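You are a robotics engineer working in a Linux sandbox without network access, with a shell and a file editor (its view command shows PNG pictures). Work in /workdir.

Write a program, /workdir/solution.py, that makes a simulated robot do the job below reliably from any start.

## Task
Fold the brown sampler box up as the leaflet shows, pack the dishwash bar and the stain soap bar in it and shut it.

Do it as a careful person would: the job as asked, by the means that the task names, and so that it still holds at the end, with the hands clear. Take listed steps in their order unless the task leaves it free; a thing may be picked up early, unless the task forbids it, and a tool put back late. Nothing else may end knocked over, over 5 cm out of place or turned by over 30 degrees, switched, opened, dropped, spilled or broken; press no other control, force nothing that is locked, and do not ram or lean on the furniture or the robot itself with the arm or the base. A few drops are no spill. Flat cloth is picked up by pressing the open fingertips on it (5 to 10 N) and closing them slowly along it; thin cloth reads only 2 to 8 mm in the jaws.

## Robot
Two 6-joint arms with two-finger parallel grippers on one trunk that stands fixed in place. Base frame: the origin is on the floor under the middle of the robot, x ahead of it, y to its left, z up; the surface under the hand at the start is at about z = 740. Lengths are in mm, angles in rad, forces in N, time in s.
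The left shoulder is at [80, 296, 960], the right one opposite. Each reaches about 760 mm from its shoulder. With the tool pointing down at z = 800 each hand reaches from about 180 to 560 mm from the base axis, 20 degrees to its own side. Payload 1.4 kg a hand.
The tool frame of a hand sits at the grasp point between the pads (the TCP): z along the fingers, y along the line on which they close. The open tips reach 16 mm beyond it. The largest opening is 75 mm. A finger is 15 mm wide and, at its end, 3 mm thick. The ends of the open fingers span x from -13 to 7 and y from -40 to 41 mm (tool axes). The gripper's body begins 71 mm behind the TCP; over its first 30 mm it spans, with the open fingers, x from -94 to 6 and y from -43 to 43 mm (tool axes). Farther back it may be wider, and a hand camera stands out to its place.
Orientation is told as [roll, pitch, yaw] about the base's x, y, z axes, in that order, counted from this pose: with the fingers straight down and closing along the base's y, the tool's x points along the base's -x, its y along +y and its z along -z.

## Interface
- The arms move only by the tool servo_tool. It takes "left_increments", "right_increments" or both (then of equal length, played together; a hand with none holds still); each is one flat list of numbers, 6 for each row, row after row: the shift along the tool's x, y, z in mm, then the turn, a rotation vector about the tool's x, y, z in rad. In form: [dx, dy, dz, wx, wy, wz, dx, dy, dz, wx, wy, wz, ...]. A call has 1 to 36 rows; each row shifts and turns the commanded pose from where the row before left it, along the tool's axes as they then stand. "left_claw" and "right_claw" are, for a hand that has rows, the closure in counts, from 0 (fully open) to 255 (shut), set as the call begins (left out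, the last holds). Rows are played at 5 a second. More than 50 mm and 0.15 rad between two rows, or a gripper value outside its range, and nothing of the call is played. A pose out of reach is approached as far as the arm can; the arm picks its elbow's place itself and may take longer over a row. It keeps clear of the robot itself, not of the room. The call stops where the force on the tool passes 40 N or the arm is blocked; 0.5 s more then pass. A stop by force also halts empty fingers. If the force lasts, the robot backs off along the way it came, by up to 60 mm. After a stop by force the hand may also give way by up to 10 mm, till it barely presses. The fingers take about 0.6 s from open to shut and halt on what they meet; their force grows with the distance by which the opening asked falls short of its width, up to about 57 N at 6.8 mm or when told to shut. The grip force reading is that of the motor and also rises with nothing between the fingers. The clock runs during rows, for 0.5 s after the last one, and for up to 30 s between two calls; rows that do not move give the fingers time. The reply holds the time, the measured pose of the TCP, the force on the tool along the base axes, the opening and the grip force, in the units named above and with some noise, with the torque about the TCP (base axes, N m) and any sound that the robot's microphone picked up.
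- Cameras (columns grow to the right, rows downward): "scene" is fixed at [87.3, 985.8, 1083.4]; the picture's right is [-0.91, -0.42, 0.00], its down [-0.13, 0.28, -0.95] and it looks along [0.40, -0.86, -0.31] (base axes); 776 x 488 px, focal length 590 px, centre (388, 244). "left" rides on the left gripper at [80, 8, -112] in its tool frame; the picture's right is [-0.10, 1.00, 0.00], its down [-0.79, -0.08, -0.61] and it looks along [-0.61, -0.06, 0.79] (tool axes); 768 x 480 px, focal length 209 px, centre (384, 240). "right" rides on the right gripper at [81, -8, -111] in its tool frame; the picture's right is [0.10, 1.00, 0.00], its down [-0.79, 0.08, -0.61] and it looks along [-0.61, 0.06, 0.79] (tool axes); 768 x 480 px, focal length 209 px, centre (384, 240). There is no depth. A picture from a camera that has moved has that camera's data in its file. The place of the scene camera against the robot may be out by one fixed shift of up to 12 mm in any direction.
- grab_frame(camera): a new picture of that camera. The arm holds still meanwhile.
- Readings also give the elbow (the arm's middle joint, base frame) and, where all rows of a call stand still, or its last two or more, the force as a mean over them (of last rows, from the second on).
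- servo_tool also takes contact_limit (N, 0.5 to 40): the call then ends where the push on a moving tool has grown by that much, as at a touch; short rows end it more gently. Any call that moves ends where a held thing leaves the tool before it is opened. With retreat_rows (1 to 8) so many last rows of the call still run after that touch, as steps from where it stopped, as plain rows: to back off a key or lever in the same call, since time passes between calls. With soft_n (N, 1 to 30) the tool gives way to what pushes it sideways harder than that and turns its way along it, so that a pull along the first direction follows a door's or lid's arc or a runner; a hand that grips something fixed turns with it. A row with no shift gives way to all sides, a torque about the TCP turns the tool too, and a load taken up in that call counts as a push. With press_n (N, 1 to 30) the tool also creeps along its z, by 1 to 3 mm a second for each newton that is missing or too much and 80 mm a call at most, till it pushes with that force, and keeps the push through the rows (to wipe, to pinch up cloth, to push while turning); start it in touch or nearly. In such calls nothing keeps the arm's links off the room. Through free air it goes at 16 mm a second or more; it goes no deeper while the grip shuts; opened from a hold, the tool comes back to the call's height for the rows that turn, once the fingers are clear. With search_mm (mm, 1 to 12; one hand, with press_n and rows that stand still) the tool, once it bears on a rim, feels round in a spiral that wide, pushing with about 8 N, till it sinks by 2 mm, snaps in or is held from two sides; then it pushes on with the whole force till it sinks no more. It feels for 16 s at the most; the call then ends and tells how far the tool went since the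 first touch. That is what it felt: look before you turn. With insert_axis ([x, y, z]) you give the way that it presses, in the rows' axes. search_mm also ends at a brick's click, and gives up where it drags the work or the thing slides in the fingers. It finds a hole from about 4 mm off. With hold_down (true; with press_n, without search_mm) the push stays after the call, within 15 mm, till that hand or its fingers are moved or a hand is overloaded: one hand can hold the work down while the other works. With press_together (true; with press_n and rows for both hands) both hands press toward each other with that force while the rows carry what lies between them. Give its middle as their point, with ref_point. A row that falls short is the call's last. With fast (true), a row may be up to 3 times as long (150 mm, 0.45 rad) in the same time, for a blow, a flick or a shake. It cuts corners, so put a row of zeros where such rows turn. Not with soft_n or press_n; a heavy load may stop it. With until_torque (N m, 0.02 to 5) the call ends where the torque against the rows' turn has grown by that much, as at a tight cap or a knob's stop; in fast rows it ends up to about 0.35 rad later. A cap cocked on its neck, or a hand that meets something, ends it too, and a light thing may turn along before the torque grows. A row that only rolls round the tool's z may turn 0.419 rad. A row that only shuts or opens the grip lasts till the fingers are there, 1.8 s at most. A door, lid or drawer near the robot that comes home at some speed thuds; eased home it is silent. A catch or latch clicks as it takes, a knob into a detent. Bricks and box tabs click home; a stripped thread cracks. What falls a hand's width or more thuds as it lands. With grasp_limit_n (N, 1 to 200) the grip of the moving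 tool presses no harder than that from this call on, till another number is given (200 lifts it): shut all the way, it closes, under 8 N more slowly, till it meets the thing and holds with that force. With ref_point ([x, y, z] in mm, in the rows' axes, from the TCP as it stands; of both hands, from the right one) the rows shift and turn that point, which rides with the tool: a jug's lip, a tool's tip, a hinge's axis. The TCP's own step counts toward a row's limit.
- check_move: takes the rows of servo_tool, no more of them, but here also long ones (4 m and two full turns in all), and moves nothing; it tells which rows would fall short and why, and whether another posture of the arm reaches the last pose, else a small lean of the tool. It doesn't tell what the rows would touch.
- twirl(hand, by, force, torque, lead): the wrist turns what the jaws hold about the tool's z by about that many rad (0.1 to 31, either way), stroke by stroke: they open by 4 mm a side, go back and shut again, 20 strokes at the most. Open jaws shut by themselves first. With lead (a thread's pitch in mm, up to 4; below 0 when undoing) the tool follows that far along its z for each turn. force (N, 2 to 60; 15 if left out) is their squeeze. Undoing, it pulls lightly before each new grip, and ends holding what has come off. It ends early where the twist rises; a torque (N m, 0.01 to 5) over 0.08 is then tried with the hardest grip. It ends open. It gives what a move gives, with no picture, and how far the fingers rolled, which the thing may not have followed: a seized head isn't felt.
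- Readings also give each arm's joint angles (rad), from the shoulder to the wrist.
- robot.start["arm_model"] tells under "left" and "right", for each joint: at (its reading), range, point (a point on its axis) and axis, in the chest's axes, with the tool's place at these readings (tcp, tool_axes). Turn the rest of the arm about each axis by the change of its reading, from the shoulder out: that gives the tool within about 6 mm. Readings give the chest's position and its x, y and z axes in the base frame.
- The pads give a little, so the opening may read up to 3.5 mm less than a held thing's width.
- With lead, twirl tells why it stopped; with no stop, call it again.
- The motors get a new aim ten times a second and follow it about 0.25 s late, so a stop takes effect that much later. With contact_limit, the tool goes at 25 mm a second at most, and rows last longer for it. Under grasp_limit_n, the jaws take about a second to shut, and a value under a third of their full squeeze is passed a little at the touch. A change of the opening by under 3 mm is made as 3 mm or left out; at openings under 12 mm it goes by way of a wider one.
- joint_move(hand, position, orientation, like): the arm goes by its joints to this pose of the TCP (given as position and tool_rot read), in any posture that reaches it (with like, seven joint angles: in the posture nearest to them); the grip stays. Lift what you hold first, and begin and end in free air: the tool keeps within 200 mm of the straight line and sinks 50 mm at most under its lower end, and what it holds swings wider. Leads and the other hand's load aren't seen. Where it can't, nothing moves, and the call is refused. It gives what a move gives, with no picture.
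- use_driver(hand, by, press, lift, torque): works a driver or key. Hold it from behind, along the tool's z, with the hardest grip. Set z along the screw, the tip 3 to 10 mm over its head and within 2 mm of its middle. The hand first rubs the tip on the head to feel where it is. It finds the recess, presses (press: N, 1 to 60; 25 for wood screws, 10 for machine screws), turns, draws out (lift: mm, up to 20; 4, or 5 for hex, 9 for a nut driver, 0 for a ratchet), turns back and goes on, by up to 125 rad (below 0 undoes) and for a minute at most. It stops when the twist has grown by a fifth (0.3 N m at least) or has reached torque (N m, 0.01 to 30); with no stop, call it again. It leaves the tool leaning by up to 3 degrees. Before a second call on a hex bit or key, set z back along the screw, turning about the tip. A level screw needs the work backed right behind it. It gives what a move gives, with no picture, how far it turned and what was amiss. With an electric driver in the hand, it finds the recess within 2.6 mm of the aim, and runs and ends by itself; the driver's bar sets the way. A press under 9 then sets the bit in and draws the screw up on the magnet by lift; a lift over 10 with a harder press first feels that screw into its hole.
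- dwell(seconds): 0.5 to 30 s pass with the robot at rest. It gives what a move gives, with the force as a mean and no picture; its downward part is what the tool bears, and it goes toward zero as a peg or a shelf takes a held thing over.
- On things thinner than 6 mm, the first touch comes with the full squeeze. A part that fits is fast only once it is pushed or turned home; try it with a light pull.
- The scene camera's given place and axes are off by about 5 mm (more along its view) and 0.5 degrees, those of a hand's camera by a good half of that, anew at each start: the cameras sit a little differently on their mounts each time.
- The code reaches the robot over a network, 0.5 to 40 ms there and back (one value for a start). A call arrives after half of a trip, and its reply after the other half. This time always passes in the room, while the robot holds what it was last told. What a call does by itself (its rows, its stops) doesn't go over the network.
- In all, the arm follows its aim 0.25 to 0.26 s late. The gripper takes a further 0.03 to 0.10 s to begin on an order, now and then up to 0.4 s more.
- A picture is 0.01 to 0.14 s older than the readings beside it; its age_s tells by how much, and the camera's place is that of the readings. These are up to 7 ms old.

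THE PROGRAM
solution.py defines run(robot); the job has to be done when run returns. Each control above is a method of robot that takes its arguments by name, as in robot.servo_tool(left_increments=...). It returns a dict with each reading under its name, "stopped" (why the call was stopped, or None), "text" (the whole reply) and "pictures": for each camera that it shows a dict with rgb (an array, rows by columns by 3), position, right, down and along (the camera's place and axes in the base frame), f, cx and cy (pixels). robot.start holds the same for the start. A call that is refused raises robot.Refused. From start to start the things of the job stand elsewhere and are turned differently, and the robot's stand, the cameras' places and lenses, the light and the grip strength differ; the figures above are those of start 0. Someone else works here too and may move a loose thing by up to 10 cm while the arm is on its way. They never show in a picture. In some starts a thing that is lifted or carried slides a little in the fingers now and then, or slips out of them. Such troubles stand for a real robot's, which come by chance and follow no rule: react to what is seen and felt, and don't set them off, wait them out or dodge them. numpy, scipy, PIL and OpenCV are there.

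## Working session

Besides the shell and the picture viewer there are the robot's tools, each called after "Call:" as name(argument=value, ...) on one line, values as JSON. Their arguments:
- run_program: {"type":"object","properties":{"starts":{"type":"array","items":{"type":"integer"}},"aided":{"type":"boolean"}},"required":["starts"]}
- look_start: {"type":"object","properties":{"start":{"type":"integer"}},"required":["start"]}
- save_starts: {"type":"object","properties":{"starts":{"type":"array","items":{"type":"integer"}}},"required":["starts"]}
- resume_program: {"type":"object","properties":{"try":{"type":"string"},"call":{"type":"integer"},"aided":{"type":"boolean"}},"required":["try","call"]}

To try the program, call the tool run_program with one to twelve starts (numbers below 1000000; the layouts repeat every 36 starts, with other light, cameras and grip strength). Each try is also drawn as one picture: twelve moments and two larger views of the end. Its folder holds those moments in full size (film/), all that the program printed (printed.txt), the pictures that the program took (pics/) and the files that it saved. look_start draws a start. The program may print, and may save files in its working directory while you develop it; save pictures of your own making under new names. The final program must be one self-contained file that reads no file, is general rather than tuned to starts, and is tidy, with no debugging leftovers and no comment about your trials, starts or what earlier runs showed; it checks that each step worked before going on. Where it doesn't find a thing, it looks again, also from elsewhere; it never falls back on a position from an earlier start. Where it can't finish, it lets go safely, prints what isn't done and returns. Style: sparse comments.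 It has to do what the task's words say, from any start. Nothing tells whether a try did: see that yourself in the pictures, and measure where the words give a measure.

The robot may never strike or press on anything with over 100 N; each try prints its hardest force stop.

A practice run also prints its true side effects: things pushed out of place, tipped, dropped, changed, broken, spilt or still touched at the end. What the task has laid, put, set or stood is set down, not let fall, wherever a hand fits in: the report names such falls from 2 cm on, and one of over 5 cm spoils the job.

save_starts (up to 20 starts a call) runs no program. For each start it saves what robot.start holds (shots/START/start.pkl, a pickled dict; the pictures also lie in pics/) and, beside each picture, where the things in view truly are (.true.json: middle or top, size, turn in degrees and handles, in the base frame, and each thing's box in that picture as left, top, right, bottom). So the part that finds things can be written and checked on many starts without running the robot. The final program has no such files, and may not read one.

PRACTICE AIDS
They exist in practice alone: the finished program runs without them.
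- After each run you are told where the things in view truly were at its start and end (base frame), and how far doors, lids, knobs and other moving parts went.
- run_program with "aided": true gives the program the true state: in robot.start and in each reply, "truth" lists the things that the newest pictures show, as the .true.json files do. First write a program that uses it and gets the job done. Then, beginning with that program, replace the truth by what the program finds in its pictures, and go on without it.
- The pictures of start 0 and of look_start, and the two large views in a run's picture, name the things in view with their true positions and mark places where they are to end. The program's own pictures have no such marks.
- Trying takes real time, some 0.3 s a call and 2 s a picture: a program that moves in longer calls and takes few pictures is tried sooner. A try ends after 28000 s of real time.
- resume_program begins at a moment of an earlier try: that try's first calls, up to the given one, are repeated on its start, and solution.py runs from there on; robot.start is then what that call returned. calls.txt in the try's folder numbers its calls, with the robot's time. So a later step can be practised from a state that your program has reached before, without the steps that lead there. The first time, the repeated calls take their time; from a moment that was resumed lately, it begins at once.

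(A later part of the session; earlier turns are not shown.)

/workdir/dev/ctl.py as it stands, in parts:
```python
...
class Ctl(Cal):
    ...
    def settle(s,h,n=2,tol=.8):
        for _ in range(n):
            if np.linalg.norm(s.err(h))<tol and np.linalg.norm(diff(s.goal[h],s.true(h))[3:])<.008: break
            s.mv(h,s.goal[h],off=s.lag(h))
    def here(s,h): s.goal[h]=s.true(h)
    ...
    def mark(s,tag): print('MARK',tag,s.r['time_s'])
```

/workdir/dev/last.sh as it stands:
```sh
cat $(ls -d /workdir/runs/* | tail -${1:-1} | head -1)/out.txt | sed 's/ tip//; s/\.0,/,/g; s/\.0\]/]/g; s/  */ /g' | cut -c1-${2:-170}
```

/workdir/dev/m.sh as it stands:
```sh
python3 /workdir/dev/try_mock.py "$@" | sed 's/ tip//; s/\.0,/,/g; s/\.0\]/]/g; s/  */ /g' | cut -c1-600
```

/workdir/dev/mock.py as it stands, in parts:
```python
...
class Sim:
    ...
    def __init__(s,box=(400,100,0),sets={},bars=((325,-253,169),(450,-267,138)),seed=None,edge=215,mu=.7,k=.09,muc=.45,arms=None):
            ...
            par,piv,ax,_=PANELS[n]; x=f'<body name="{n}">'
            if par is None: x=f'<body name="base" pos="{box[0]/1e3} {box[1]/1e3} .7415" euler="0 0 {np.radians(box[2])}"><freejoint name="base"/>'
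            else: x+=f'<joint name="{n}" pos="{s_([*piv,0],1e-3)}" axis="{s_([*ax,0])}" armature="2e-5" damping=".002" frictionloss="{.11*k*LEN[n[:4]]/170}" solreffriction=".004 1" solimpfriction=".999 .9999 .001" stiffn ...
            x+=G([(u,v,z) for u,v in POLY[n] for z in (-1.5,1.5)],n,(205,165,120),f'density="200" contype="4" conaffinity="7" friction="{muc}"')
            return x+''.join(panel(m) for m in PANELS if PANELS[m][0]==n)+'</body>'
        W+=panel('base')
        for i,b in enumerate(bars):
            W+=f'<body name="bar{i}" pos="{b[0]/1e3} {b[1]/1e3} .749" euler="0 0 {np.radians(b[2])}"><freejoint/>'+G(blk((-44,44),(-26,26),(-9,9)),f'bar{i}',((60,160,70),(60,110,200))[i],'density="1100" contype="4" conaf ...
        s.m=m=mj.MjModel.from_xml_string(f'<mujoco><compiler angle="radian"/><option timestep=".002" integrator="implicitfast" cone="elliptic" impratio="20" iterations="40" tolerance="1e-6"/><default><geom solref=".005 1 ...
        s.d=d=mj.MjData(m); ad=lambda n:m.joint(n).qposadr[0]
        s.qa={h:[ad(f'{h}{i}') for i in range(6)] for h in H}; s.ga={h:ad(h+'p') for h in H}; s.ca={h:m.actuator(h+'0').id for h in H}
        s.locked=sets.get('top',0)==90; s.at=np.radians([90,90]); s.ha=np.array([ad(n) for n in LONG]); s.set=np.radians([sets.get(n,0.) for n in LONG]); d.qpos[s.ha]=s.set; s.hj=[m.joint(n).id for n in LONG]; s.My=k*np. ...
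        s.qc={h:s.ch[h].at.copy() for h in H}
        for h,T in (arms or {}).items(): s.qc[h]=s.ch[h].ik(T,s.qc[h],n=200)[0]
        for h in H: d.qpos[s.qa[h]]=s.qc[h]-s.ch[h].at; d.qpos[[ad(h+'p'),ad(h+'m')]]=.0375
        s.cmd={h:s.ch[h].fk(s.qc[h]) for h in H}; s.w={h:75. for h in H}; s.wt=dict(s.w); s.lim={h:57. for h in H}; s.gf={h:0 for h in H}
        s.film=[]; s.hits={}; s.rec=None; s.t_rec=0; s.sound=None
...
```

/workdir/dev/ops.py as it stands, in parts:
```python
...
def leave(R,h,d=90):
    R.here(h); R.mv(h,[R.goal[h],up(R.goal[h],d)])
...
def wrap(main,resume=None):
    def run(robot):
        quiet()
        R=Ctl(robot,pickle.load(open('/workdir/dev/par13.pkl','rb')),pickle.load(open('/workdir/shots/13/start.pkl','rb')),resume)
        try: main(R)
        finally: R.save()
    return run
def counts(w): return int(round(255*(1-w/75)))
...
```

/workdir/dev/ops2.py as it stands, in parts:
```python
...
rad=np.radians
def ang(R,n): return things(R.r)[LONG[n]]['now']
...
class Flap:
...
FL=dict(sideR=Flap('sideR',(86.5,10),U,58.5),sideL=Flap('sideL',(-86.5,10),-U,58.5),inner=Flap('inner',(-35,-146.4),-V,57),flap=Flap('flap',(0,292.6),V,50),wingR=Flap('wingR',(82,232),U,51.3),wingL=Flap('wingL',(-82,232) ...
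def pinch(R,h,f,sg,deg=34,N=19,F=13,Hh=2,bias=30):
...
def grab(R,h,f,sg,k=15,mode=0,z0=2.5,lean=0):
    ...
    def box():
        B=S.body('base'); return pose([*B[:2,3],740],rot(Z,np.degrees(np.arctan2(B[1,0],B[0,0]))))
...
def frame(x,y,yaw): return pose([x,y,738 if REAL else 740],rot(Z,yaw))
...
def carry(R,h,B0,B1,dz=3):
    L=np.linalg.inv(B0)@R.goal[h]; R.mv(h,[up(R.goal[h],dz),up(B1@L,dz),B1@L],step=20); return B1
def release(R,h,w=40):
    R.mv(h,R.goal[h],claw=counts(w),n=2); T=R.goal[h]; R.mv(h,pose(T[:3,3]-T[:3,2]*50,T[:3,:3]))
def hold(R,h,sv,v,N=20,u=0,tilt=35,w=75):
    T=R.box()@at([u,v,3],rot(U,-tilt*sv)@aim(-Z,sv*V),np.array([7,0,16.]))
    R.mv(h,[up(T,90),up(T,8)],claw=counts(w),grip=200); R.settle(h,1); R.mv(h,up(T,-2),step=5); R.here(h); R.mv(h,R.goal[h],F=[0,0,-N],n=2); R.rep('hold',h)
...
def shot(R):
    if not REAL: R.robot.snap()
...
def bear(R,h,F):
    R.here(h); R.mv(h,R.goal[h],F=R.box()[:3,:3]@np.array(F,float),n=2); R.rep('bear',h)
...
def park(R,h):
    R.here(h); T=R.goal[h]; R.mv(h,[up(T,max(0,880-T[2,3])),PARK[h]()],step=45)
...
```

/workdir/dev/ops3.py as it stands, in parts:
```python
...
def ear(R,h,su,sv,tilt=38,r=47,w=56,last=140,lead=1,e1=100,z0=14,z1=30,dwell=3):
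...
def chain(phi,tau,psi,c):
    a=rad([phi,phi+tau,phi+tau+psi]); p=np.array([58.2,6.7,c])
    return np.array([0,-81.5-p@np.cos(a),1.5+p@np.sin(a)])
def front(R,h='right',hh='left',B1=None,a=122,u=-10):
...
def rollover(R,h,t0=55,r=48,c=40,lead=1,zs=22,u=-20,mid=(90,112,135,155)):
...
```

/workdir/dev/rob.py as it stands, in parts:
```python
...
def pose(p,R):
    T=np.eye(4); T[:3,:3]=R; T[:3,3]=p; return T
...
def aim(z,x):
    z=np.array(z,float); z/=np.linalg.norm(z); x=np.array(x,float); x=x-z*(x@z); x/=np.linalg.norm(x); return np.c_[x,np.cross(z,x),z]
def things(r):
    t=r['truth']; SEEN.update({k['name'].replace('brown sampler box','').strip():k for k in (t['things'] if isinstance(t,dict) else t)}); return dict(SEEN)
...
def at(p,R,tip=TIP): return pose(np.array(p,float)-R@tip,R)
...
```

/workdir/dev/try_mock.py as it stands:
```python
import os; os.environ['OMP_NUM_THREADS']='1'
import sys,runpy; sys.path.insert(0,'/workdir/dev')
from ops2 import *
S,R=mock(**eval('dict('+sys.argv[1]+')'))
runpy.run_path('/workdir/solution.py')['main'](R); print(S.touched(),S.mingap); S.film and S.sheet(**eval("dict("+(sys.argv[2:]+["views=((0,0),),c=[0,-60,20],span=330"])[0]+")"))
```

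Call:
resume_program(try="020_start13", call=91, aided=true)

```text
start 13: the program ran to its end; ended at 351 s after 44 calls; force stops 0; side effects: sampler front is still touched; sampler inner is still touched; picture: runs/026_start13/film.png
truly, at the start (base frame, mm): brown sampler box middle [452.0, 91.0, 741.0], turned 4.0 degrees; dishwash bar middle [325.0, -253.0, 749.0], turned 169.0 degrees; brown sampler box inside top [452.0, 93.0, 743.0], turned 4.0 degrees; stain soap bar middle [450.0, -267.0, 749.0], turned 138.0 degrees; brown sampler box left lid wing middle [331.0, 302.0, 741.0], turned to 0.0 degrees (shut 90.0, open 0.0); brown sampler box inner wall middle [466.0, -84.0, 741.0], turned to 0.0 degrees (shut 90.0, open 0.0); brown sampler box left front ear middle [346.0, -25.0, 741.0], turned to -0.0 degrees (shut 90.0, open 0.0); brown sampler box lid flap middle [428.0, 407.0, 741.0], turned to 0.0 degrees (shut 90.0, open 0.0); brown sampler box wall top middle [463.0, -52.0, 741.0], turned to -0.0 degrees (shut 90.0, open 0.0); brown sampler box lid middle [436.0, 307.0, 741.0], turned to 0.0 degrees (shut 90.0, open 0.0); brown sampler box front wall middle [461.0, -20.0, 741.0], turned to -0.0 degrees (shut 90.0, open 0.0); brown sampler box left back ear middle [329.0, 189.0, 741.0], turned to 0.0 degrees (shut 90.0, open 0.0); brown sampler box left side middle [337.0, 82.0, 741.0], turned to -0.0 degrees (shut 90.0, open 0.0); brown sampler box back wall middle [444.0, 201.0, 741.0], turned to -0.0 degrees (shut 90.0, open 0.0); brown sampler box right lid wing middle [539.0, 318.0, 741.0], turned to 0.0 degrees (shut 90.0, open 0.0); brown sampler box right front ear middle [576.0, -7.0, 741.0], turned to -0.0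 degrees (shut 90.0, open 0.0)
truly, at the end (base frame, mm): brown sampler box middle [362.0, 103.0, 741.0], turned 0.0 degrees; dishwash bar middle [325.0, -253.0, 749.0], turned 169.0 degrees; brown sampler box inside top [362.0, 104.0, 743.0], turned 0.0 degrees; stain soap bar middle [450.0, -267.0, 749.0], turned 138.0 degrees; brown sampler box inner wall middle [363.0, -73.0, 741.0], turned to -0.0 degrees (shut 90.0, open 0.0); brown sampler box wall top middle [363.0, -41.0, 741.0], turned to 0.0 degrees (shut 90.0, open 0.0); brown sampler box front wall middle [363.0, -8.0, 741.0], turned to -0.0 degrees (shut 90.0, open 0.0); brown sampler box right side middle [450.0, 103.0, 771.0], turned to 87.3 degrees (shut 90.0, open 0.0); brown sampler box right back ear middle [455.0, 210.0, 770.0], turned to -11.0 degrees (shut 90.0, open 0.0); brown sampler box right front ear middle [456.0, -4.0, 770.0], turned to -10.9 degrees (shut 90.0, open 0.0); brown sampler box left front ear middle [260.0, 1.0, 772.0], turned to -40.0 degrees (shut 90.0, open 0.0); brown sampler box back wall middle [361.0, 213.0, 741.0], turned to 0.0 degrees (shut 90.0, open 0.0); brown sampler box left side middle [278.0, 102.0, 771.0], turned to 95.2 degrees (shut 90.0, open 0.0); brown sampler box right lid wing middle [465.0, 323.0, 742.0], turned to 0.2 degrees (shut 90.0, open 0.0); brown sampler box left back ear middle [259.0, 203.0, 772.0], turned to -39.2 degrees (shut 90.0, open 0.0); brown sampler box lid middle [361.0, 319.0, 741.0], turned to -0.0 degrees (shut 90.0, open 0.0)
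truly, parts that move: brown sampler box left lid wing turns from 90 (shut) to 0 (open) degrees: 0 at the start, 0 to 0.4 on the way, 0.4 at the end; brown sampler box inner wall turns from 90 (shut) to 0 (open) degrees: 0 at the start, 0 to 0.3 on the way, -0 at the end; brown sampler box left front ear turns from 90 (shut) to 0 (open) degrees: -0 at the start, -78 to -0 on the way, -40 at the end; brown sampler box lid flap turns from 90 (shut) to 0 (open) degrees: 0 at the start, 0 to 0 on the way, 0 at the end; brown sampler box wall top turns from 90 (shut) to 0 (open) degrees: -0 at the start, -0.1 to 0.9 on the way, 0 at the end; brown sampler box lid turns from 90 (shut) to 0 (open) degrees: 0 at the start, -0.2 to 0.2 on the way, -0 at the end; brown sampler box front wall turns from 90 (shut) to 0 (open) degrees: -0 at the start, -0.9 to 0.7 on the way, -0 at the end; brown sampler box left back ear turns from 90 (shut) to 0 (open) degrees: 0 at the start, -78.4 to 0 on the way, -39.2 at the end
```

```bash
cd /workdir; sh dev/last.sh 1 200
```

```text
unreachable left [504.3 65.5 854.6] 9.5 [ 0.5 1.2 0.5 1.4 1.5 -1. ]
pin r t295 [ 1.7 -164.8 2. ] [-3 -1 16] w59.8 g0 [362, 103, 742] 0.0 t0 risi=86 ribaea=-11 rifrea=-11 lesi=90 lebaea=-11 lefrea=-11 
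150 l t297 [-38. 26.3 27.3] [-4 2 6] w36.1 g1 [362, 103, 741] 0.0 t0 lesi=140 
flat l t300 [-38.6 30.8 14.2] [-5 -6 37] w36.6 g3 [362, 103, 741] 0.0 t0 lesi=150 lebaea=-30 lefrea=-29 
dwelt l t306 [-31.8 28.4 11.2] [-6 -4 29] w36.5 g3 [362, 103, 741] 0.0 t0 lesi=163 lebaea=-78 lefrea=-78 
off l t308 [-67.8 21.4 88.9] [ 0 1 -3] w36.1 g0 [363, 103, 741] 0.0 t0 lesi=95 lebaea=-40 lefrea=-40 
nudge l t312 [-114.3 26.4 45.3] [ 5 0 -2] w40.2 g0 [362, 103, 742] 0.0 t0 lesi=81 
nudged l t315 [-78.2 22.4 76.4] [ 1 -1 -2] w40.1 g0 [362, 103, 742] 0.0 t0 
nudge l t318 [-47.3 25.6 45.3] [-6 3 0] w40.1 g0 [362, 103, 742] 0.0 t0 lesi=115 
nudged l t322 [-87.9 21.9 77.5] [ 0 0 -3] w40.1 g0 [362, 103, 741] 0.0 t0 lesi=95 
150 l t327 [37. 24.7 27.3] [ 6 -2 4] w36.1 g0 [362, 103, 741] 0.0 t0 risi=141 
SHORT ['left hand out of reach, approached as far as the arm can: row 1 (row 1: the arm would meet the other arm; short by 5.0 mm and 0.0 rad)']
SHORT ['left hand out of reach, approached as far as the arm can: row 1 (row 1: the arm would meet the other arm; short by 26.0 mm and 0.035 rad)']
SHORT ['left hand out of reach, approached as far as the arm can: row 1 (row 1: the arm would meet the other arm; short by 24.0 mm and 0.035 rad)']
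flat l t329 [37.5 25.2 26. ] [ 5 -1 3] w36.1 g0 [362, 103, 741] 0.0 t0 
dwelt l t335 [38. 24.9 26. ] [5 0 3] w36.1 g0 [362, 103, 741] 0.0 t0 
off l t338 [73. 24. 84.4] [ 1 -2 -3] w36.1 g0 [362, 103, 742] 0.0 t0 risi=87 
nudge l t341 [115.8 25.1 41.1] [-12 4 2] w40.1 g0 [362, 103, 742] 0.0 t0 risi=76 
nudged l t344 [86. 24.8 72.8] [ 1 1 -2] w40.1 g0 [362, 103, 742] 0.0 t0 
nudge l t348 [44.8 26. 41.1] [ 8 -3 -3] w40.2 g1 [362, 103, 742] 0.0 t0 risi=118 
nudged l t351 [95.9 26.6 73.3] [ 0 -2 -3] w40.1 g0 [362, 103, 741] 0.0 t0 risi=87 
MARK sides 351.0
```

```bash
cd /workdir; cat >> dev/ops3.py <<'E'
def clamp(R,h,su,sv,v=38,z=38,tilt=40):
    a=rad(ang(R,'side'+'LR'[su>0])); B=R.box()
    T=B@at([su*(86.5+45*np.cos(a)),sv*v,z],rot(U,-tilt*sv)@aim(-Z,sv*V),tip())
    R.mv(h,[up(T,55),up(T,0)],claw=counts(34),grip=200); R.settle(h,1); R.mv(h,T,off=R.off[h],claw=255,hold=2); R.rep('clamp',h)
    return B@pose([su*45*np.cos(a),0,0],np.eye(3))
def unclamp(R,h,su):
    R.here(h); T=R.goal[h]; O=R.box()[:3,0]*su; mvd=lambda d,z:pose(T[:3,3]-O*d+Z*z,T[:3,:3])
    R.mv(h,[mvd(13,0),mvd(19,0)],claw=counts(30),n=2); R.mv(h,[mvd(8,0),mvd(8,60)]); R.rep('unclamp',h)
def ears(R,su,B1):
    B=clamp(R,'right',su,-1); carry(R,'right',B,B1); R.settle('right'); bear(R,'right',[0,0,-6]); ear(R,'left',su,1)
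    clamp(R,'left',su,1); bear(R,'left',[0,0,-6]); unclamp(R,'right',su); ear(R,'right',su,-1); unclamp(R,'left',su)
E
cat > solution.py <<'E'
import sys,re; sys.path.insert(0,'/workdir/dev')
from ops3 import *
def main(R):
    things(R.r); park(R,'left'); ears(R,1,frame(360,70,0)); ears(R,-1,frame(375,70,0)); park(R,'left'); R.mark('ears')
    front(R,B1=frame(365,30,0),a=118); R.mark('lifted'); rollover(R,'right'); leave(R,'left'); R.rep('end','left'); R.mark('front')
run=wrap(main,'020_start13')
E
sh dev/m.sh "box=(406,58,1),seed=1,sets=dict(sideR=86,sideL=86,bearR=-11,bearL=-11,fearR=-11,fearL=-11)"
```

```text
clamp r t9 [ 87.7 -38.9 37.8] [2 1 2] w-0.1 g57 [408, 59, 742] 1.2 t0 risi=90 lesi=83 ribaea=-10 lebaea=-10 rifrea=-10 lefrea=-9 
bear r t12 [ 86.7 -38.6 31.4] [1 1 3] w2.8 g57 [357, 65, 742] -0.1 t0 lesi=80 
ear1 l t16 [11.6 84. 27.9] [ 9 3 -2] w55.9 g0 [353, 63, 742] -0.0 t0 ribaea=97 
off l t18 [ 31.2 124.7 77. ] [-1 -3 -5] w55.9 g0 [354, 63, 742] -0.0 t0 ribaea=49 
ear2 l t21 [84.2 51.7 30. ] [-9 4 1] w55.9 g0 [355, 63, 742] -0.3 t0 ribaea=141 
squeeze l t23 [86. 43.4 30.5] [-5 3 1] w2.9 g57 [354, 62, 743] 0.2 t1 ribaea=179 
off l t24 [72.9 95.3 76.8] [-1 -3 -4] w55.9 g0 [354, 62, 743] 0.1 t1 ribaea=95 
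clamp l t27 [86.4 39.4 37.1] [1 2 4] w2.8 g57 [354, 62, 742] -0.0 t1 
bear l t28 [86.3 39.6 36.7] [1 0 5] w2.8 g57 [354, 62, 742] -0.0 t0 
unclamp r t30 [ 83. -38.8 87.2] [-3 1 -3] w30.0 g0 [351, 63, 742] -0.1 t0 
ear1 r t33 [ 4.9 -84.5 27.6] [-2 -5 0] w55.9 g0 [352, 65, 742] -0.2 t0 rifrea=94 
off r t35 [ 25. -123.7 77.6] [-2 2 -4] w55.9 g0 [354, 65, 742] 0.3 t0 rifrea=47 
ear2 r t38 [ 84.7 -52. 29.8] [-7 -6 1] w55.9 g0 [354, 66, 742] 0.3 t0 rifrea=140 
squeeze r t40 [ 86.3 -43.6 32. ] [-1 -3 2] w2.7 g57 [353, 68, 743] -0.5 t1 ribaea=93 rifrea=178 
off r t42 [ 72.2 -96.9 77.4] [-3 2 -3] w55.9 g0 [355, 67, 742] 0.4 t0 rifrea=95 
unclamp l t44 [84.4 39.9 89.8] [-1 -2 -4] w30.0 g0 [348, 67, 742] -0.1 t0 
clamp r t47 [-87.2 -38.7 38.1] [ 3 -1 4] w2.7 g57 [343, 68, 742] -0.1 t0 risi=88 lesi=88 
bear r t49 [-86.7 -38.4 36.5] [1 1 5] w2.7 g57 [375, 69, 742] 0.3 t0 risi=80 ribaea=90 rifrea=90 
ear1 l t53 [-7.1 88.5 29.3] [-6 4 3] w55.9 g0 [371, 62, 742] -0.3 t0 lesi=90 ribaea=86 lebaea=90 rifrea=87 
off l t55 [-24.7 128.6 77.2] [ 0 -4 -5] w55.9 g0 [370, 62, 742] -0.2 t0 lebaea=46 
ear2 l t58 [-81.9 52.9 28.3] [ 9 2 -4] w55.9 g0 [368, 61, 742] 0.1 t0 lebaea=138 
squeeze l t60 [-86.2 46.3 29. ] [-4 5 3] w2.9 g57 [369, 60, 742] -0.5 t0 lebaea=179 
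off l t61 [-71.5 97. 77.5] [ 0 -4 -6] w55.9 g0 [369, 60, 742] -0.4 t0 lebaea=95 
clamp l t64 [-86.6 38.6 37.4] [1 4 7] w2.7 g57 [370, 60, 742] -0.4 t0 
bear l t65 [-86.6 38.8 37.3] [0 0 6] w2.7 g57 [370, 60, 742] -0.4 t0 
unclamp r t67 [-77.5 -40.8 90.5] [ 1 -2 -4] w30.0 g0 [370, 64, 742] -0.0 t0 
ear1 r t70 [ -3.1 -85.8 30.1] [-4 -6 1] w55.9 g0 [366, 70, 742] 0.6 t0 lefrea=92 
off r t72 [ -24.3 -127.3 77.8] [-2 3 -4] w55.9 g0 [366, 70, 742] 0.5 t0 lefrea=46 
ear2 r t76 [-83.5 -52.1 27.1] [ 2 -3 -4] w55.9 g0 [365, 69, 744] 0.4 t1 rifrea=85 lefrea=141 
squeeze r t77 [-86.2 -42. 31.5] [ 0 -4 2] w2.9 g57 [369, 69, 746] -0.2 t3 lebaea=94 lefrea=179 bawa=3 
off r t79 [-70.5 -92.9 78. ] [-3 2 -5] w55.9 g0 [365, 68, 747] 0.2 t3 lefrea=95 
unclamp l t81 [-82.5 40.8 89.9] [ 3 2 -6] w30.0 g0 [371, 68, 742] 0.4 t0 bawa=0 
MARK ears 82.39999999998936
pinch inner -0>0 set 0.3 [1.3 4.7]
pinch inner 0>0 set 0.3 [1.7 5.1]
pinch inner 0>3 set 4.4 [1.9 4.2]
pinch inner 4>39 set 15.7 [4.7 7. ]
under r t121 [ -36.8 -173.5 9.3] [-5 -5 2] w51.2 g0 [380, 92, 742] 3.3 t0 lesi=81 lefrea=93 inwa=16 
bite r t122 [ -37.3 -184.2 22. ] [ 1 -9 25] w9.0 g57 [381, 102, 741] 4.1 t0 risi=78 lebaea=92 inwa=36 
risen r t124 [ -37. -161.1 45.1] [ 0 -2 8] w2.3 g57 [379, 105, 742] 4.4 t0 wato=4 inwa=68 
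bent r t127 [ -37.8 -127.8 37.5] [-4 -5 3] w1.2 g57 [366, 28, 742] 0.8 t0 risi=80 lebaea=86 lefrea=84 wato=8 inwa=109 
bent r t129 [ -37.6 -152.9 39.1] [4 2 0] w-0.1 g57 [366, 31, 743] 1.1 t1 wato=4 inwa=76 
hold l t134 [-0.7 25.1 4.9] [ 1 -1 7] w75.0 g0 [367, 27, 742] 1.2 t0 frwa=19 wato=2 inwa=58 
lift r t136 [-39.4 -95.2 90.8] [-1 -2 -5] w-0.3 g56 [371, 25, 747] 2.2 t4 lefrea=85 frwa=69 wato=-1 inwa=38 bawa=4 
lifted r t139 [ -40.4 -129.9 123.1] [-2 2 -4] w30.0 g0 [370, 21, 742] 2.1 t0 frwa=33 inwa=51 bawa=0 
MARK lifted 138.79999999993464
upright r t144 [-21. -62.1 78.1] [ 3 -6 2] w75.2 g1 [370, 22, 742] 2.0 t0 rifrea=89 lefrea=89 frwa=89 
v90 r t144 [-20.6 -60. 70.4] [-1 -7 0] w60.0 g0 [370, 23, 742] 1.7 t0 rifrea=105 lefrea=104 frwa=93 wato=1 inwa=54 
v112 r t145 [-19.9 -60.6 56.9] [ -6 -10 7] w49.0 g2 [370, 23, 742] 1.7 t0 wato=5 inwa=76 
v135 r t146 [-20.4 -62.4 52.5] [ -3 -19 22] w36.5 g10 [370, 23, 742] 1.7 t0 rifrea=108 lefrea=108 wato=10 inwa=84 
STOP force limit
v155 r t147 [-20.3 -65.8 56.9] [-1 -7 8] w29.4 g57 [370, 23, 742] 1.7 t0 rifrea=105 lefrea=104 wato=-5 inwa=102 
STOP force limit
squeeze r t148 [-20.2 -67.9 59.6] [ 0 -5 10] w24.2 g57 [370, 25, 742] 2.1 t0 inwa=104 
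off r t150 [-18.1 -67. 120.6] [-1 -3 -4] w40.0 g0 [370, 25, 742] 2.1 t0 risi=82 lesi=82 rifrea=95 lefrea=95 frwa=47 wato=1 inwa=56 
end l t151 [-1.7 27.7 93.3] [ 0 0 -5] w75.0 g0 [370, 25, 742] 2.1 t0 
MARK front 150.79999999999194
Rp0/sideR:81 Rm0/sideR:83 bearR/Lp0:15 bearR/Lm0:28 Lp0/sideR:86 Lm0/sideR:72 fearR/Rm0:45 fearR/Rp0:51 Rp0/sideL:74 Rm0/sideL:72 bearL/Lm0:10 bearL/Lp0:30 Lm0/sideL:84 Lp0/sideL:84 fearL/Rp0:28 fearL/Rm0:55 Rp1/sideL:22 Rm1/sideL:18 front/Rp0:36 Rm0/table:13 inner/Rm0:73 Rp0/top:38 inner/Rp0:89 base/Lm0:8 base/Lp0:11 Rm0/top:58 front/Rm0:54 0.0
```

Call:
resume_program(try="020_start13", call=91, aided=true)

```text
start 13: the program ran to its end; ended at 497 s after 142 calls; force stops 1, the hardest at 45 N; side effects: sampler front is still touched; sampler roll is still touched; sampler inner is still touched; picture: runs/027_start13/film.png
truly, at the start (base frame, mm): brown sampler box middle [452.0, 91.0, 741.0], turned 4.0 degrees; dishwash bar middle [325.0, -253.0, 749.0], turned 169.0 degrees; brown sampler box inside top [452.0, 93.0, 743.0], turned 4.0 degrees; stain soap bar middle [450.0, -267.0, 749.0], turned 138.0 degrees; brown sampler box left lid wing middle [331.0, 302.0, 741.0], turned to 0.0 degrees (shut 90.0, open 0.0); brown sampler box inner wall middle [466.0, -84.0, 741.0], turned to 0.0 degrees (shut 90.0, open 0.0); brown sampler box left front ear middle [346.0, -25.0, 741.0], turned to -0.0 degrees (shut 90.0, open 0.0); brown sampler box lid flap middle [428.0, 407.0, 741.0], turned to 0.0 degrees (shut 90.0, open 0.0); brown sampler box wall top middle [463.0, -52.0, 741.0], turned to -0.0 degrees (shut 90.0, open 0.0); brown sampler box lid middle [436.0, 307.0, 741.0], turned to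 0.0 degrees (shut 90.0, open 0.0); brown sampler box front wall middle [461.0, -20.0, 741.0], turned to -0.0 degrees (shut 90.0, open 0.0); brown sampler box left back ear middle [329.0, 189.0, 741.0], turned to 0.0 degrees (shut 90.0, open 0.0); brown sampler box left side middle [337.0, 82.0, 741.0], turned to -0.0 degrees (shut 90.0, open 0.0); brown sampler box back wall middle [444.0, 201.0, 741.0], turned to -0.0 degrees (shut 90.0, open 0.0); brown sampler box right lid wing middle [539.0, 318.0, 741.0], turned to 0.0 degrees (shut 90.0, open 0.0); brown sampler box right front ear middle [576.0, -7.0, 741.0], turned to -0.0 degrees (shut 90.0, open 0.0)
truly, at the end (base frame, mm): brown sampler box middle [361.0, 26.0, 762.0], turned -2.0 degrees; dishwash bar middle [325.0, -253.0, 749.0], turned 169.0 degrees; brown sampler box inside top [361.0, 28.0, 763.0], turned -2.0 degrees; stain soap bar middle [450.0, -267.0, 749.0], turned 138.0 degrees; brown sampler box inner wall middle [358.0, -37.0, 835.0], turned to 119.3 degrees (shut 90.0, open 0.0); brown sampler box front wall middle [358.0, -59.0, 808.0], turned to 68.3 degrees (shut 90.0, open 0.0); brown sampler box wall top middle [357.0, -64.0, 840.0], turned to -4.0 degrees (shut 90.0, open 0.0); brown sampler box left front ear middle [301.0, -39.0, 806.0], turned to 96.9 degrees (shut 90.0, open 0.0); brown sampler box right front ear middle [416.0, -43.0, 807.0], turned to 95.9 degrees (shut 90.0, open 0.0); brown sampler box left side middle [274.0, 35.0, 790.0], turned to 89.4 degrees (shut 90.0, open 0.0); brown sampler box right side middle [448.0, 29.0, 791.0], turned to 89.3 degrees (shut 90.0, open 0.0); brown sampler box right back ear middle [421.0, 107.0, 774.0], turned to 90.0 degrees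 (shut 90.0, open 0.0); brown sampler box left back ear middle [306.0, 111.0, 774.0], turned to 89.8 degrees (shut 90.0, open 0.0); brown sampler box back wall middle [364.0, 135.0, 743.0], turned to 9.4 degrees (shut 90.0, open 0.0); brown sampler box lid middle [368.0, 240.0, 742.0], turned to 2.9 degrees (shut 90.0, open 0.0); brown sampler box right lid wing middle [473.0, 240.0, 742.0], turned to 0.2 degrees (shut 90.0, open 0.0)
truly, parts that move: brown sampler box left lid wing turns from 90 (shut) to 0 (open) degrees: 0 at the start, 0 to 0.4 on the way, 0.4 at the end; brown sampler box inner wall turns from 90 (shut) to 0 (open) degrees: 0 at the start, -0.3 to 121.2 on the way, 119.3 at the end; brown sampler box left front ear turns from 90 (shut) to 0 (open) degrees: -0 at the start, -11 to 172.1 on the way, 96.9 at the end; brown sampler box lid flap turns from 90 (shut) to 0 (open) degrees: 0 at the start, 0 to 0 on the way, 0 at the end; brown sampler box wall top turns from 90 (shut) to 0 (open) degrees: -0 at the start, -8.2 to 11.7 on the way, -4 at the end; brown sampler box lid turns from 90 (shut) to 0 (open) degrees: 0 at the start, -0.2 to 2.9 on the way, 2.9 at the end; brown sampler box front wall turns from 90 (shut) to 0 (open) degrees: -0 at the start, -0.2 to 80 on the way, 68.3 at the end; brown sampler box left back ear turns from 90 (shut) to 0 (open) degrees: 0 at the start, -11.3 to 172.1 on the way, 89.8 at the end
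```

```bash
cd /workdir; sh dev/last.sh 1 200 | grep -v "^ear1\|^bear\|^ear2"
```

```text
unreachable left [504.3 65.5 854.6] 9.5 [ 0.5 1.2 0.5 1.4 1.5 -1. ]
clamp r t289 [ 84.1 -36. 37. ] [7 3 2] w2.0 g60 [412, 57, 742] 2.0 t0 risi=91 ribaea=-11 rifrea=-11 lesi=85 lebaea=-11 lefrea=-11 
off l t300 [ 39.1 119.8 76.4] [ 1 -1 -3] w56.2 g0 [361, 67, 742] 1.0 t0 ribaea=49 
squeeze l t306 [83.8 45.7 29.4] [-8 6 4] w6.8 g60 [361, 65, 741] 1.0 t0 ribaea=172 
off l t308 [78.1 95.6 75.1] [ 0 -1 -2] w56.0 g0 [361, 65, 741] 1.0 t0 ribaea=91 
clamp l t312 [87. 35.9 34.4] [-2 0 0] w2.2 g59 [362, 66, 742] 1.0 t0 
unclamp r t316 [ 79.2 -34.9 93.5] [ 0 1 -3] w30.0 g0 [362, 65, 742] 1.0 t0 
off r t321 [ 32.6 -121.4 78.3] [-1 1 -2] w56.0 g0 [362, 65, 741] 1.0 t0 rifrea=46 
squeeze r t327 [ 81.1 -46.5 29.9] [ -9 -11 4] w7.0 g60 [362, 65, 742] 1.0 t0 rifrea=172 
off r t330 [ 75.7 -94.2 77.5] [ 1 1 -3] w56.2 g0 [362, 65, 741] 1.0 t0 rifrea=91 
unclamp l t332 [87. 35.5 88.3] [ 4 -1 -4] w30.0 g0 [355, 64, 741] 0.0 t0 risi=88 
clamp r t336 [-91. -32.9 39.6] [ 0 -1 2] w2.0 g60 [358, 65, 742] 1.0 t0 lesi=89 
off l t347 [-23.8 122.1 74.8] [-1 -1 -4] w56.0 g0 [383, 68, 742] 0.0 t0 lebaea=48 
squeeze l t353 [-86.6 45.9 29. ] [-5 8 5] w7.0 g61 [383, 66, 742] -1.0 t0 lebaea=172 
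off l t355 [-64.8 94.3 77.2] [-1 0 -3] w55.8 g0 [383, 66, 741] -1.0 t0 lebaea=91 
clamp l t358 [-88.5 36.2 36.9] [-3 4 4] w2.0 g60 [385, 66, 741] -1.0 t0 
unclamp r t362 [-80.4 -28.5 97.9] [ 1 0 -3] w30.0 g0 [385, 65, 741] -1.0 t0 
off r t368 [ -25.5 -122.4 79.5] [ 0 1 -4] w56.0 g0 [388, 66, 741] -1.0 t0 lefrea=47 
squeeze r t374 [-88. -48.2 29.5] [-4 -9 4] w6.6 g60 [390, 69, 741] 0.0 t0 lefrea=172 
off r t376 [-72.1 -93.9 80. ] [ 0 1 -3] w55.8 g0 [390, 68, 741] 0.0 t0 lefrea=91 
unclamp l t378 [-83.5 35.7 97.4] [ 1 0 -3] w30.0 g0 [398, 68, 742] 0.0 t0 
MARK ears 380.1
pinch inner -0>20 set 4.3 [-1. 1.]
pinch inner 4>28 set 8.7 [-1. 2.]
pinch inner 9>33 set 12.0 [1. 3.]
STOP stopped in row 2 (right hand): the held thing left the tool; the commanded pose is no
pinch inner 12>38 set 15.3 [1. 0.]
under r t457 [ -38.6 -174.7 9.1] [-4 -3 2] w50.6 g0 [400, 80, 742] -3.0 t0 inwa=15 
bite r t458 [ -40.3 -169.7 30.3] [ 0 -2 28] w2.4 g60 [404, 95, 742] -5.0 t0 inwa=60 
risen r t460 [ -37.1 -161.1 40.6] [1 1 0] w2.2 g60 [403, 93, 743] -5.0 t1 wato=8 inwa=62 
bent r t463 [ -36.5 -133.8 37.5] [-2 -1 8] w2.2 g60 [360, 44, 742] 1.0 t0 wato=4 inwa=110 
bent r t469 [ -36.2 -150.8 40.8] [ 1 -2 11] w2.2 g60 [359, 21, 742] -1.0 t0 wato=-0 inwa=83 
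hold l t474 [-0.6 20.4 3.7] [-2 1 13] w74.8 g0 [359, 22, 741] -1.0 t0 
SHORT ['right hand out of reach, approached as far as the arm can: row 7 (row 7: the arm would meet the other arm; short by 3.0 mm and 0.017 rad)']
lift r t476 [ -36. -104.2 93.9] [ -5 -11 0] w2.2 g60 [359, 21, 742] -1.0 t0 frwa=57 wato=2 inwa=51 
lifted r t480 [ -31.6 -131.6 119.1] [ 0 2 -4] w30.1 g0 [358, 20, 741] -1.0 t0 frwa=24 inwa=62 
MARK lifted 479.7
upright r t486 [-19.6 -64.3 70.2] [ 1 -4 -9] w75.0 g4 [358, 20, 741] -1.0 t0 frwa=79 wato=-1 inwa=60 
v90 r t487 [-19.9 -75.2 60.4] [ 1 -7 -1] w61.4 g15 [359, 28, 741] -2.0 t0 frwa=63 wato=-3 inwa=92 
v112 r t488 [-19.9 -77.5 50.8] [ -6 -13 5] w54.2 g52 [359, 29, 741] -2.0 t0 frwa=58 wato=-8 inwa=113 
v135 r t490 [-20.7 -72.5 41.3] [ -3 -10 6] w51.8 g51 [359, 29, 741] -2.0 t0 frwa=64 wato=-4 inwa=119 
v155 r t492 [-21.4 -68. 36.9] [-2 -8 14] w50.9 g57 [359, 29, 741] -2.0 t0 risi=91 rifrea=101 frwa=71 lesi=91 inwa=121 lefrea=101 
squeeze r t493 [-22.8 -64.5 33.2] [ 4 -8 18] w51.7 g60 [359, 29, 741] -2.0 t0 rifrea=109 frwa=79 inwa=118 lefrea=109 
STOP stopped in row 3 (left hand): the force on the tool passed its limit at 45 N (the rea
off r t495 [-20.7 -59.1 72.5] [ 0 -2 2] w51.7 g60 [359, 20, 760] -2.0 t13 risi=89 rifrea=96 bawa=13 frwa=68 lesi=89 lefrea=97 
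end l t497 [ -1.8 12.1 100.9] [ 0 0 -3] w74.9 g0 [361, 26, 762] -2.0 t12 bawa=9 li=3 
MARK front 496.7
```

```bash
cd /workdir; cat >> dev/ops3.py <<'E'
def front(R,h='right',hh='left',B1=None,top=80,ps=15):
    f=FL['inner']
    for k in range(6):
        if ang(R,f.name)>14: break
        pinch(R,h,f,1,deg=30)
    B,r=grab(R,h,f,1,k=15); B=carry(R,h,B,B1); R.settle(h,1)
    hold(R,hh,1,25,N=14); B=R.box(); M=aim(-Z,-U)
    P=lambda phi,psi:B@at(chain(phi,0,psi,r)+U*f.hinge[0],rot(-U,phi+psi-90)@M,tip())
    R.mv(h,[P(p,s) for p,s in zip(np.linspace(8,top,8),np.linspace(70,ps,8))],hold=3); R.rep('lift',h)
    R.mv(h,[P(p,s) for p,s in ((68,22),(56,30),(44,36))]); release(R,h,30); R.rep('lifted',h); shot(R)
def rollover(R,h,t0=42,c=38,u=-15,t1=6):
    M=aim(-Z,-U); s=np.sign(M[:,1]@V); B=R.box(); phi,tau,psi=(ang(R,n) for n in ('front','top','inner')); w=(c+2)/np.cos(rad(t0))
    def P(phi,tau,psi,t=t0,w=w,gap=0):
        a=rad(phi+tau+psi); n=np.array([0,-np.sin(a),-np.cos(a)])
        return B@at(chain(phi,tau,psi,c)+U*u+n*(1.5+gap),rot(U,t)@M,tip(s,w+2))
    T=P(phi,tau,psi,gap=18); R.mv(h,[up(T,50),T],claw=counts(w),grip=200); R.settle(h,1); shot(R)
    R.mv(h,[P(p,tau,q) for p,q in zip(np.linspace(phi,91,6),np.linspace(psi,psi+12,6))]); R.rep('upright',h); shot(R)
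    R.mv(h,[P(91,tau,q) for q in np.linspace(psi+12,90,5)[1:]]); R.settle(h,1); R.rep('over',h); shot(R)
    for tau,psi,t in ((5,108,34),(25,110,24),(55,100,14)):
        e=chain(90,tau,psi,c); a=rad(90+tau+psi); w=(e[1]-1.5*np.sin(a)+83)/np.cos(rad(t))-1
        R.mv(h,P(90.5,tau,psi,t,w),claw=counts(w),n=3,off=R.off[h]); R.rep(f'v{tau+psi}',h); shot(R)
    R.mv(h,B@at([u,-78,22],rot(U,t1)@M,tip()),claw=255,n=3,hold=2); R.rep('squeeze',h); shot(R)
    R.here(h); R.mv(h,R.goal[h],claw=counts(36),n=2); R.mv(h,up(R.goal[h],70)); R.rep('off',h); shot(R)
    return ' '.join(f'{ang(R,n):.0f}' for n in ('front','top','inner'))
E
sed -i 's/iterations="40"/iterations="40" noslip_iterations="2"/' dev/mock.py
cat > solution.py <<'E'
import sys,re; sys.path.insert(0,'/workdir/dev')
from ops3 import *
def main(R):
    things(R.r); front(R,B1=frame(370,40,0)); R.mark('lifted'); rollover(R,'right'); leave(R,'left'); R.rep('end','left'); R.mark('front')
run=wrap(main,'027_start13')
E
grep " 380.1" runs/027_start13/calls.txt; time sh dev/m.sh "box=(398,68,0),seed=1,sets=dict(sideR=88,sideL=88,bearR=91,bearL=91,fearR=91,fearL=91)"
```

```text
159 380.1 s servo_tool
pinch inner 0>31 set 11.6 [1.7 8.6]
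pinch inner 12>47 set 20.2 [6.4 5.9]
under r t21 [ -36.5 -169.4 9.7] [-6 -5 2] w54.4 g0 [406, 85, 742] 1.0 t0 risi=83 lesi=83 ribaea=91 lebaea=91 rifrea=91 lefrea=91 inwa=20 
bite r t22 [ -36.7 -162.4 30.4] [ 0 3 19] w0.8 g57 [411, 99, 742] 1.5 t0 ribaea=88 lebaea=88 rifrea=88 lefrea=88 wato=2 inwa=63 
risen r t24 [ -37. -154.4 33.5] [-3 -2 1] w-0.2 g57 [406, 85, 742] 2.1 t0 ribaea=85 lebaea=85 rifrea=85 lefrea=85 frwa=2 wato=8 
hold l t31 [ 1. 27.6 4.2] [ 1 -1 10] w75.0 g0 [368, 35, 742] 1.6 t0 frwa=20 wato=6 inwa=49 
lift r t34 [-38.7 -92. 96.4] [-1 -4 -4] w-0.3 g56 [370, 32, 747] 2.5 t3 rifrea=87 lefrea=87 frwa=76 wato=-2 inwa=19 bawa=3 
lifted r t36 [ -39.1 -135.6 127.3] [-2 2 -4] w30.0 g0 [369, 31, 742] 2.7 t0 frwa=35 wato=1 inwa=33 bawa=0 
MARK lifted 36.199999999998276
upright r t40 [-17.8 -76.5 75.5] [-5 -5 3] w53.8 g0 [369, 31, 742] 2.7 t0 rifrea=90 lefrea=90 frwa=90 wato=4 inwa=42 
over r t42 [-17.6 -62.7 50.4] [ 3 -7 11] w54.1 g3 [369, 31, 742] 2.7 t0 rifrea=92 lefrea=92 wato=18 inwa=68 
v113 r t42 [-17.3 -63.4 43.6] [ -6 -12 12] w45.0 g5 [369, 31, 742] 2.7 t0 rifrea=99 lefrea=100 frwa=91 wato=24 inwa=81 
v135 r t43 [-16.8 -66.9 34.6] [-6 -9 11] w34.8 g3 [369, 31, 742] 2.7 t0 rifrea=92 lefrea=92 inwa=107 
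v155 r t44 [-16.7 -70.4 31.8] [ -5 -10 16] w26.4 g19 [369, 31, 742] 2.7 t0 risi=84 rifrea=90 lefrea=90 frwa=90 wato=28 inwa=117 
squeeze r t46 [-16.7 -75.7 30. ] [-6 -5 11] w15.8 g57 [369, 31, 742] 2.7 t0 wato=37 inwa=127 
off r t47 [-15.6 -74.7 97.9] [-2 0 -3] w35.9 g0 [369, 31, 742] 2.7 t0 frwa=50 wato=17 inwa=68 
end l t48 [ 2.1 32.5 91.6] [ 0 0 -5] w75.0 g0 [369, 31, 742] 2.7 t0 
MARK front 48.20000000001294
front/Rp0:34 inner/Rm0:73 Rp0/top:23 inner/Rp0:72 Rm0/table:5 base/Lp0:8 base/Lm0:9 front/Rm0:63 0.0
real	0m8.977s
user	0m8.758s
sys	0m0.102s
```

View /workdir/dev/v.png

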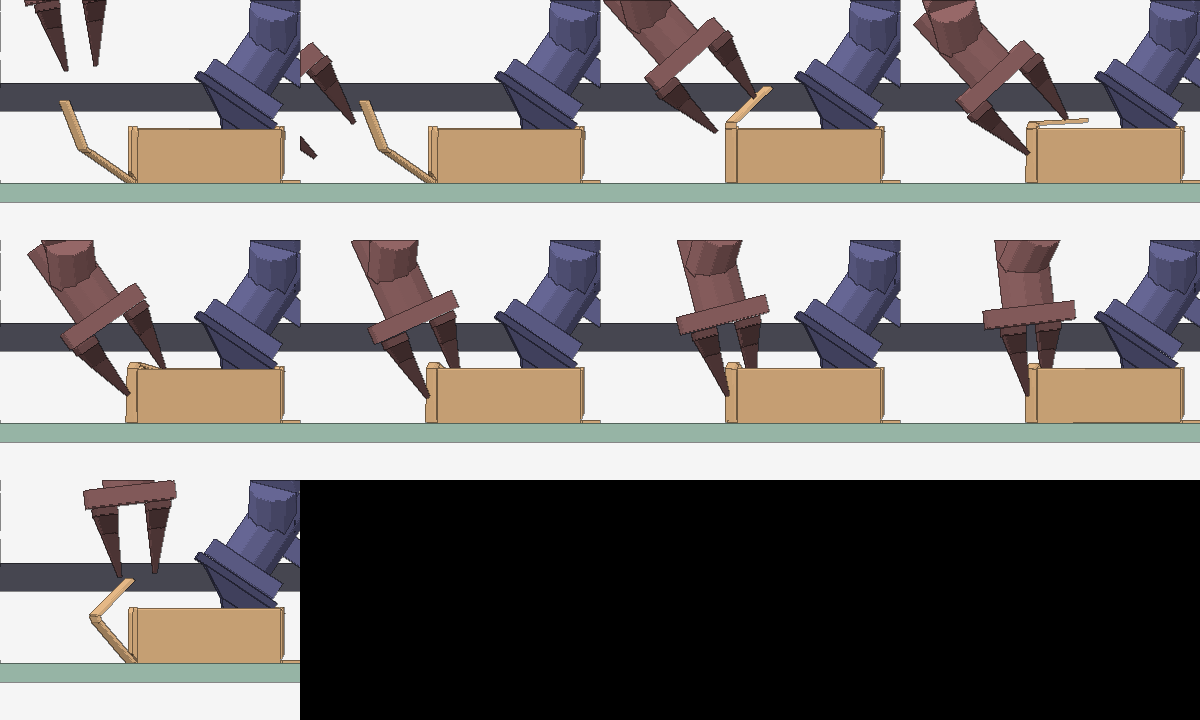

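```bash
cd /workdir; ls; cat solution.py; wc -l dev/*.py; cat dev/last.sh dev/m.sh
```

```text
dev
pics
runs
shots
solution.py
start0
import sys,re; sys.path.insert(0,'/workdir/dev')
from ops3 import *
def main(R):
    things(R.r); front(R,B1=frame(370,40,0)); R.mark('lifted'); rollover(R,'right'); leave(R,'left'); R.rep('end','left'); R.mark('front')
run=wrap(main,'027_start13')
   27 dev/avg.py
   18 dev/cal1.py
   27 dev/cal2.py
   29 dev/cal3.py
   52 dev/ctl.py
   28 dev/dry.py
   17 dev/geo.py
   13 dev/grip.py
    8 dev/grip2.py
   12 dev/lay.py
  157 dev/mock.py
   93 dev/model.py
   63 dev/ops.py
  142 dev/ops2.py
  116 dev/ops3.py
   27 dev/reach.py
   12 dev/rect.py
  103 dev/rob.py
   10 dev/st2.py
   24 dev/stiff.py
   15 dev/tab.py
    5 dev/try_mock.py
  998 total
cat $(ls -d /workdir/runs/* | tail -${1:-1} | head -1)/out.txt | sed 's/ tip//; s/\.0,/,/g; s/\.0\]/]/g; s/  */ /g' | cut -c1-${2:-170}
python3 /workdir/dev/try_mock.py "$@" | sed 's/ tip//; s/\.0,/,/g; s/\.0\]/]/g; s/  */ /g' | cut -c1-600
```

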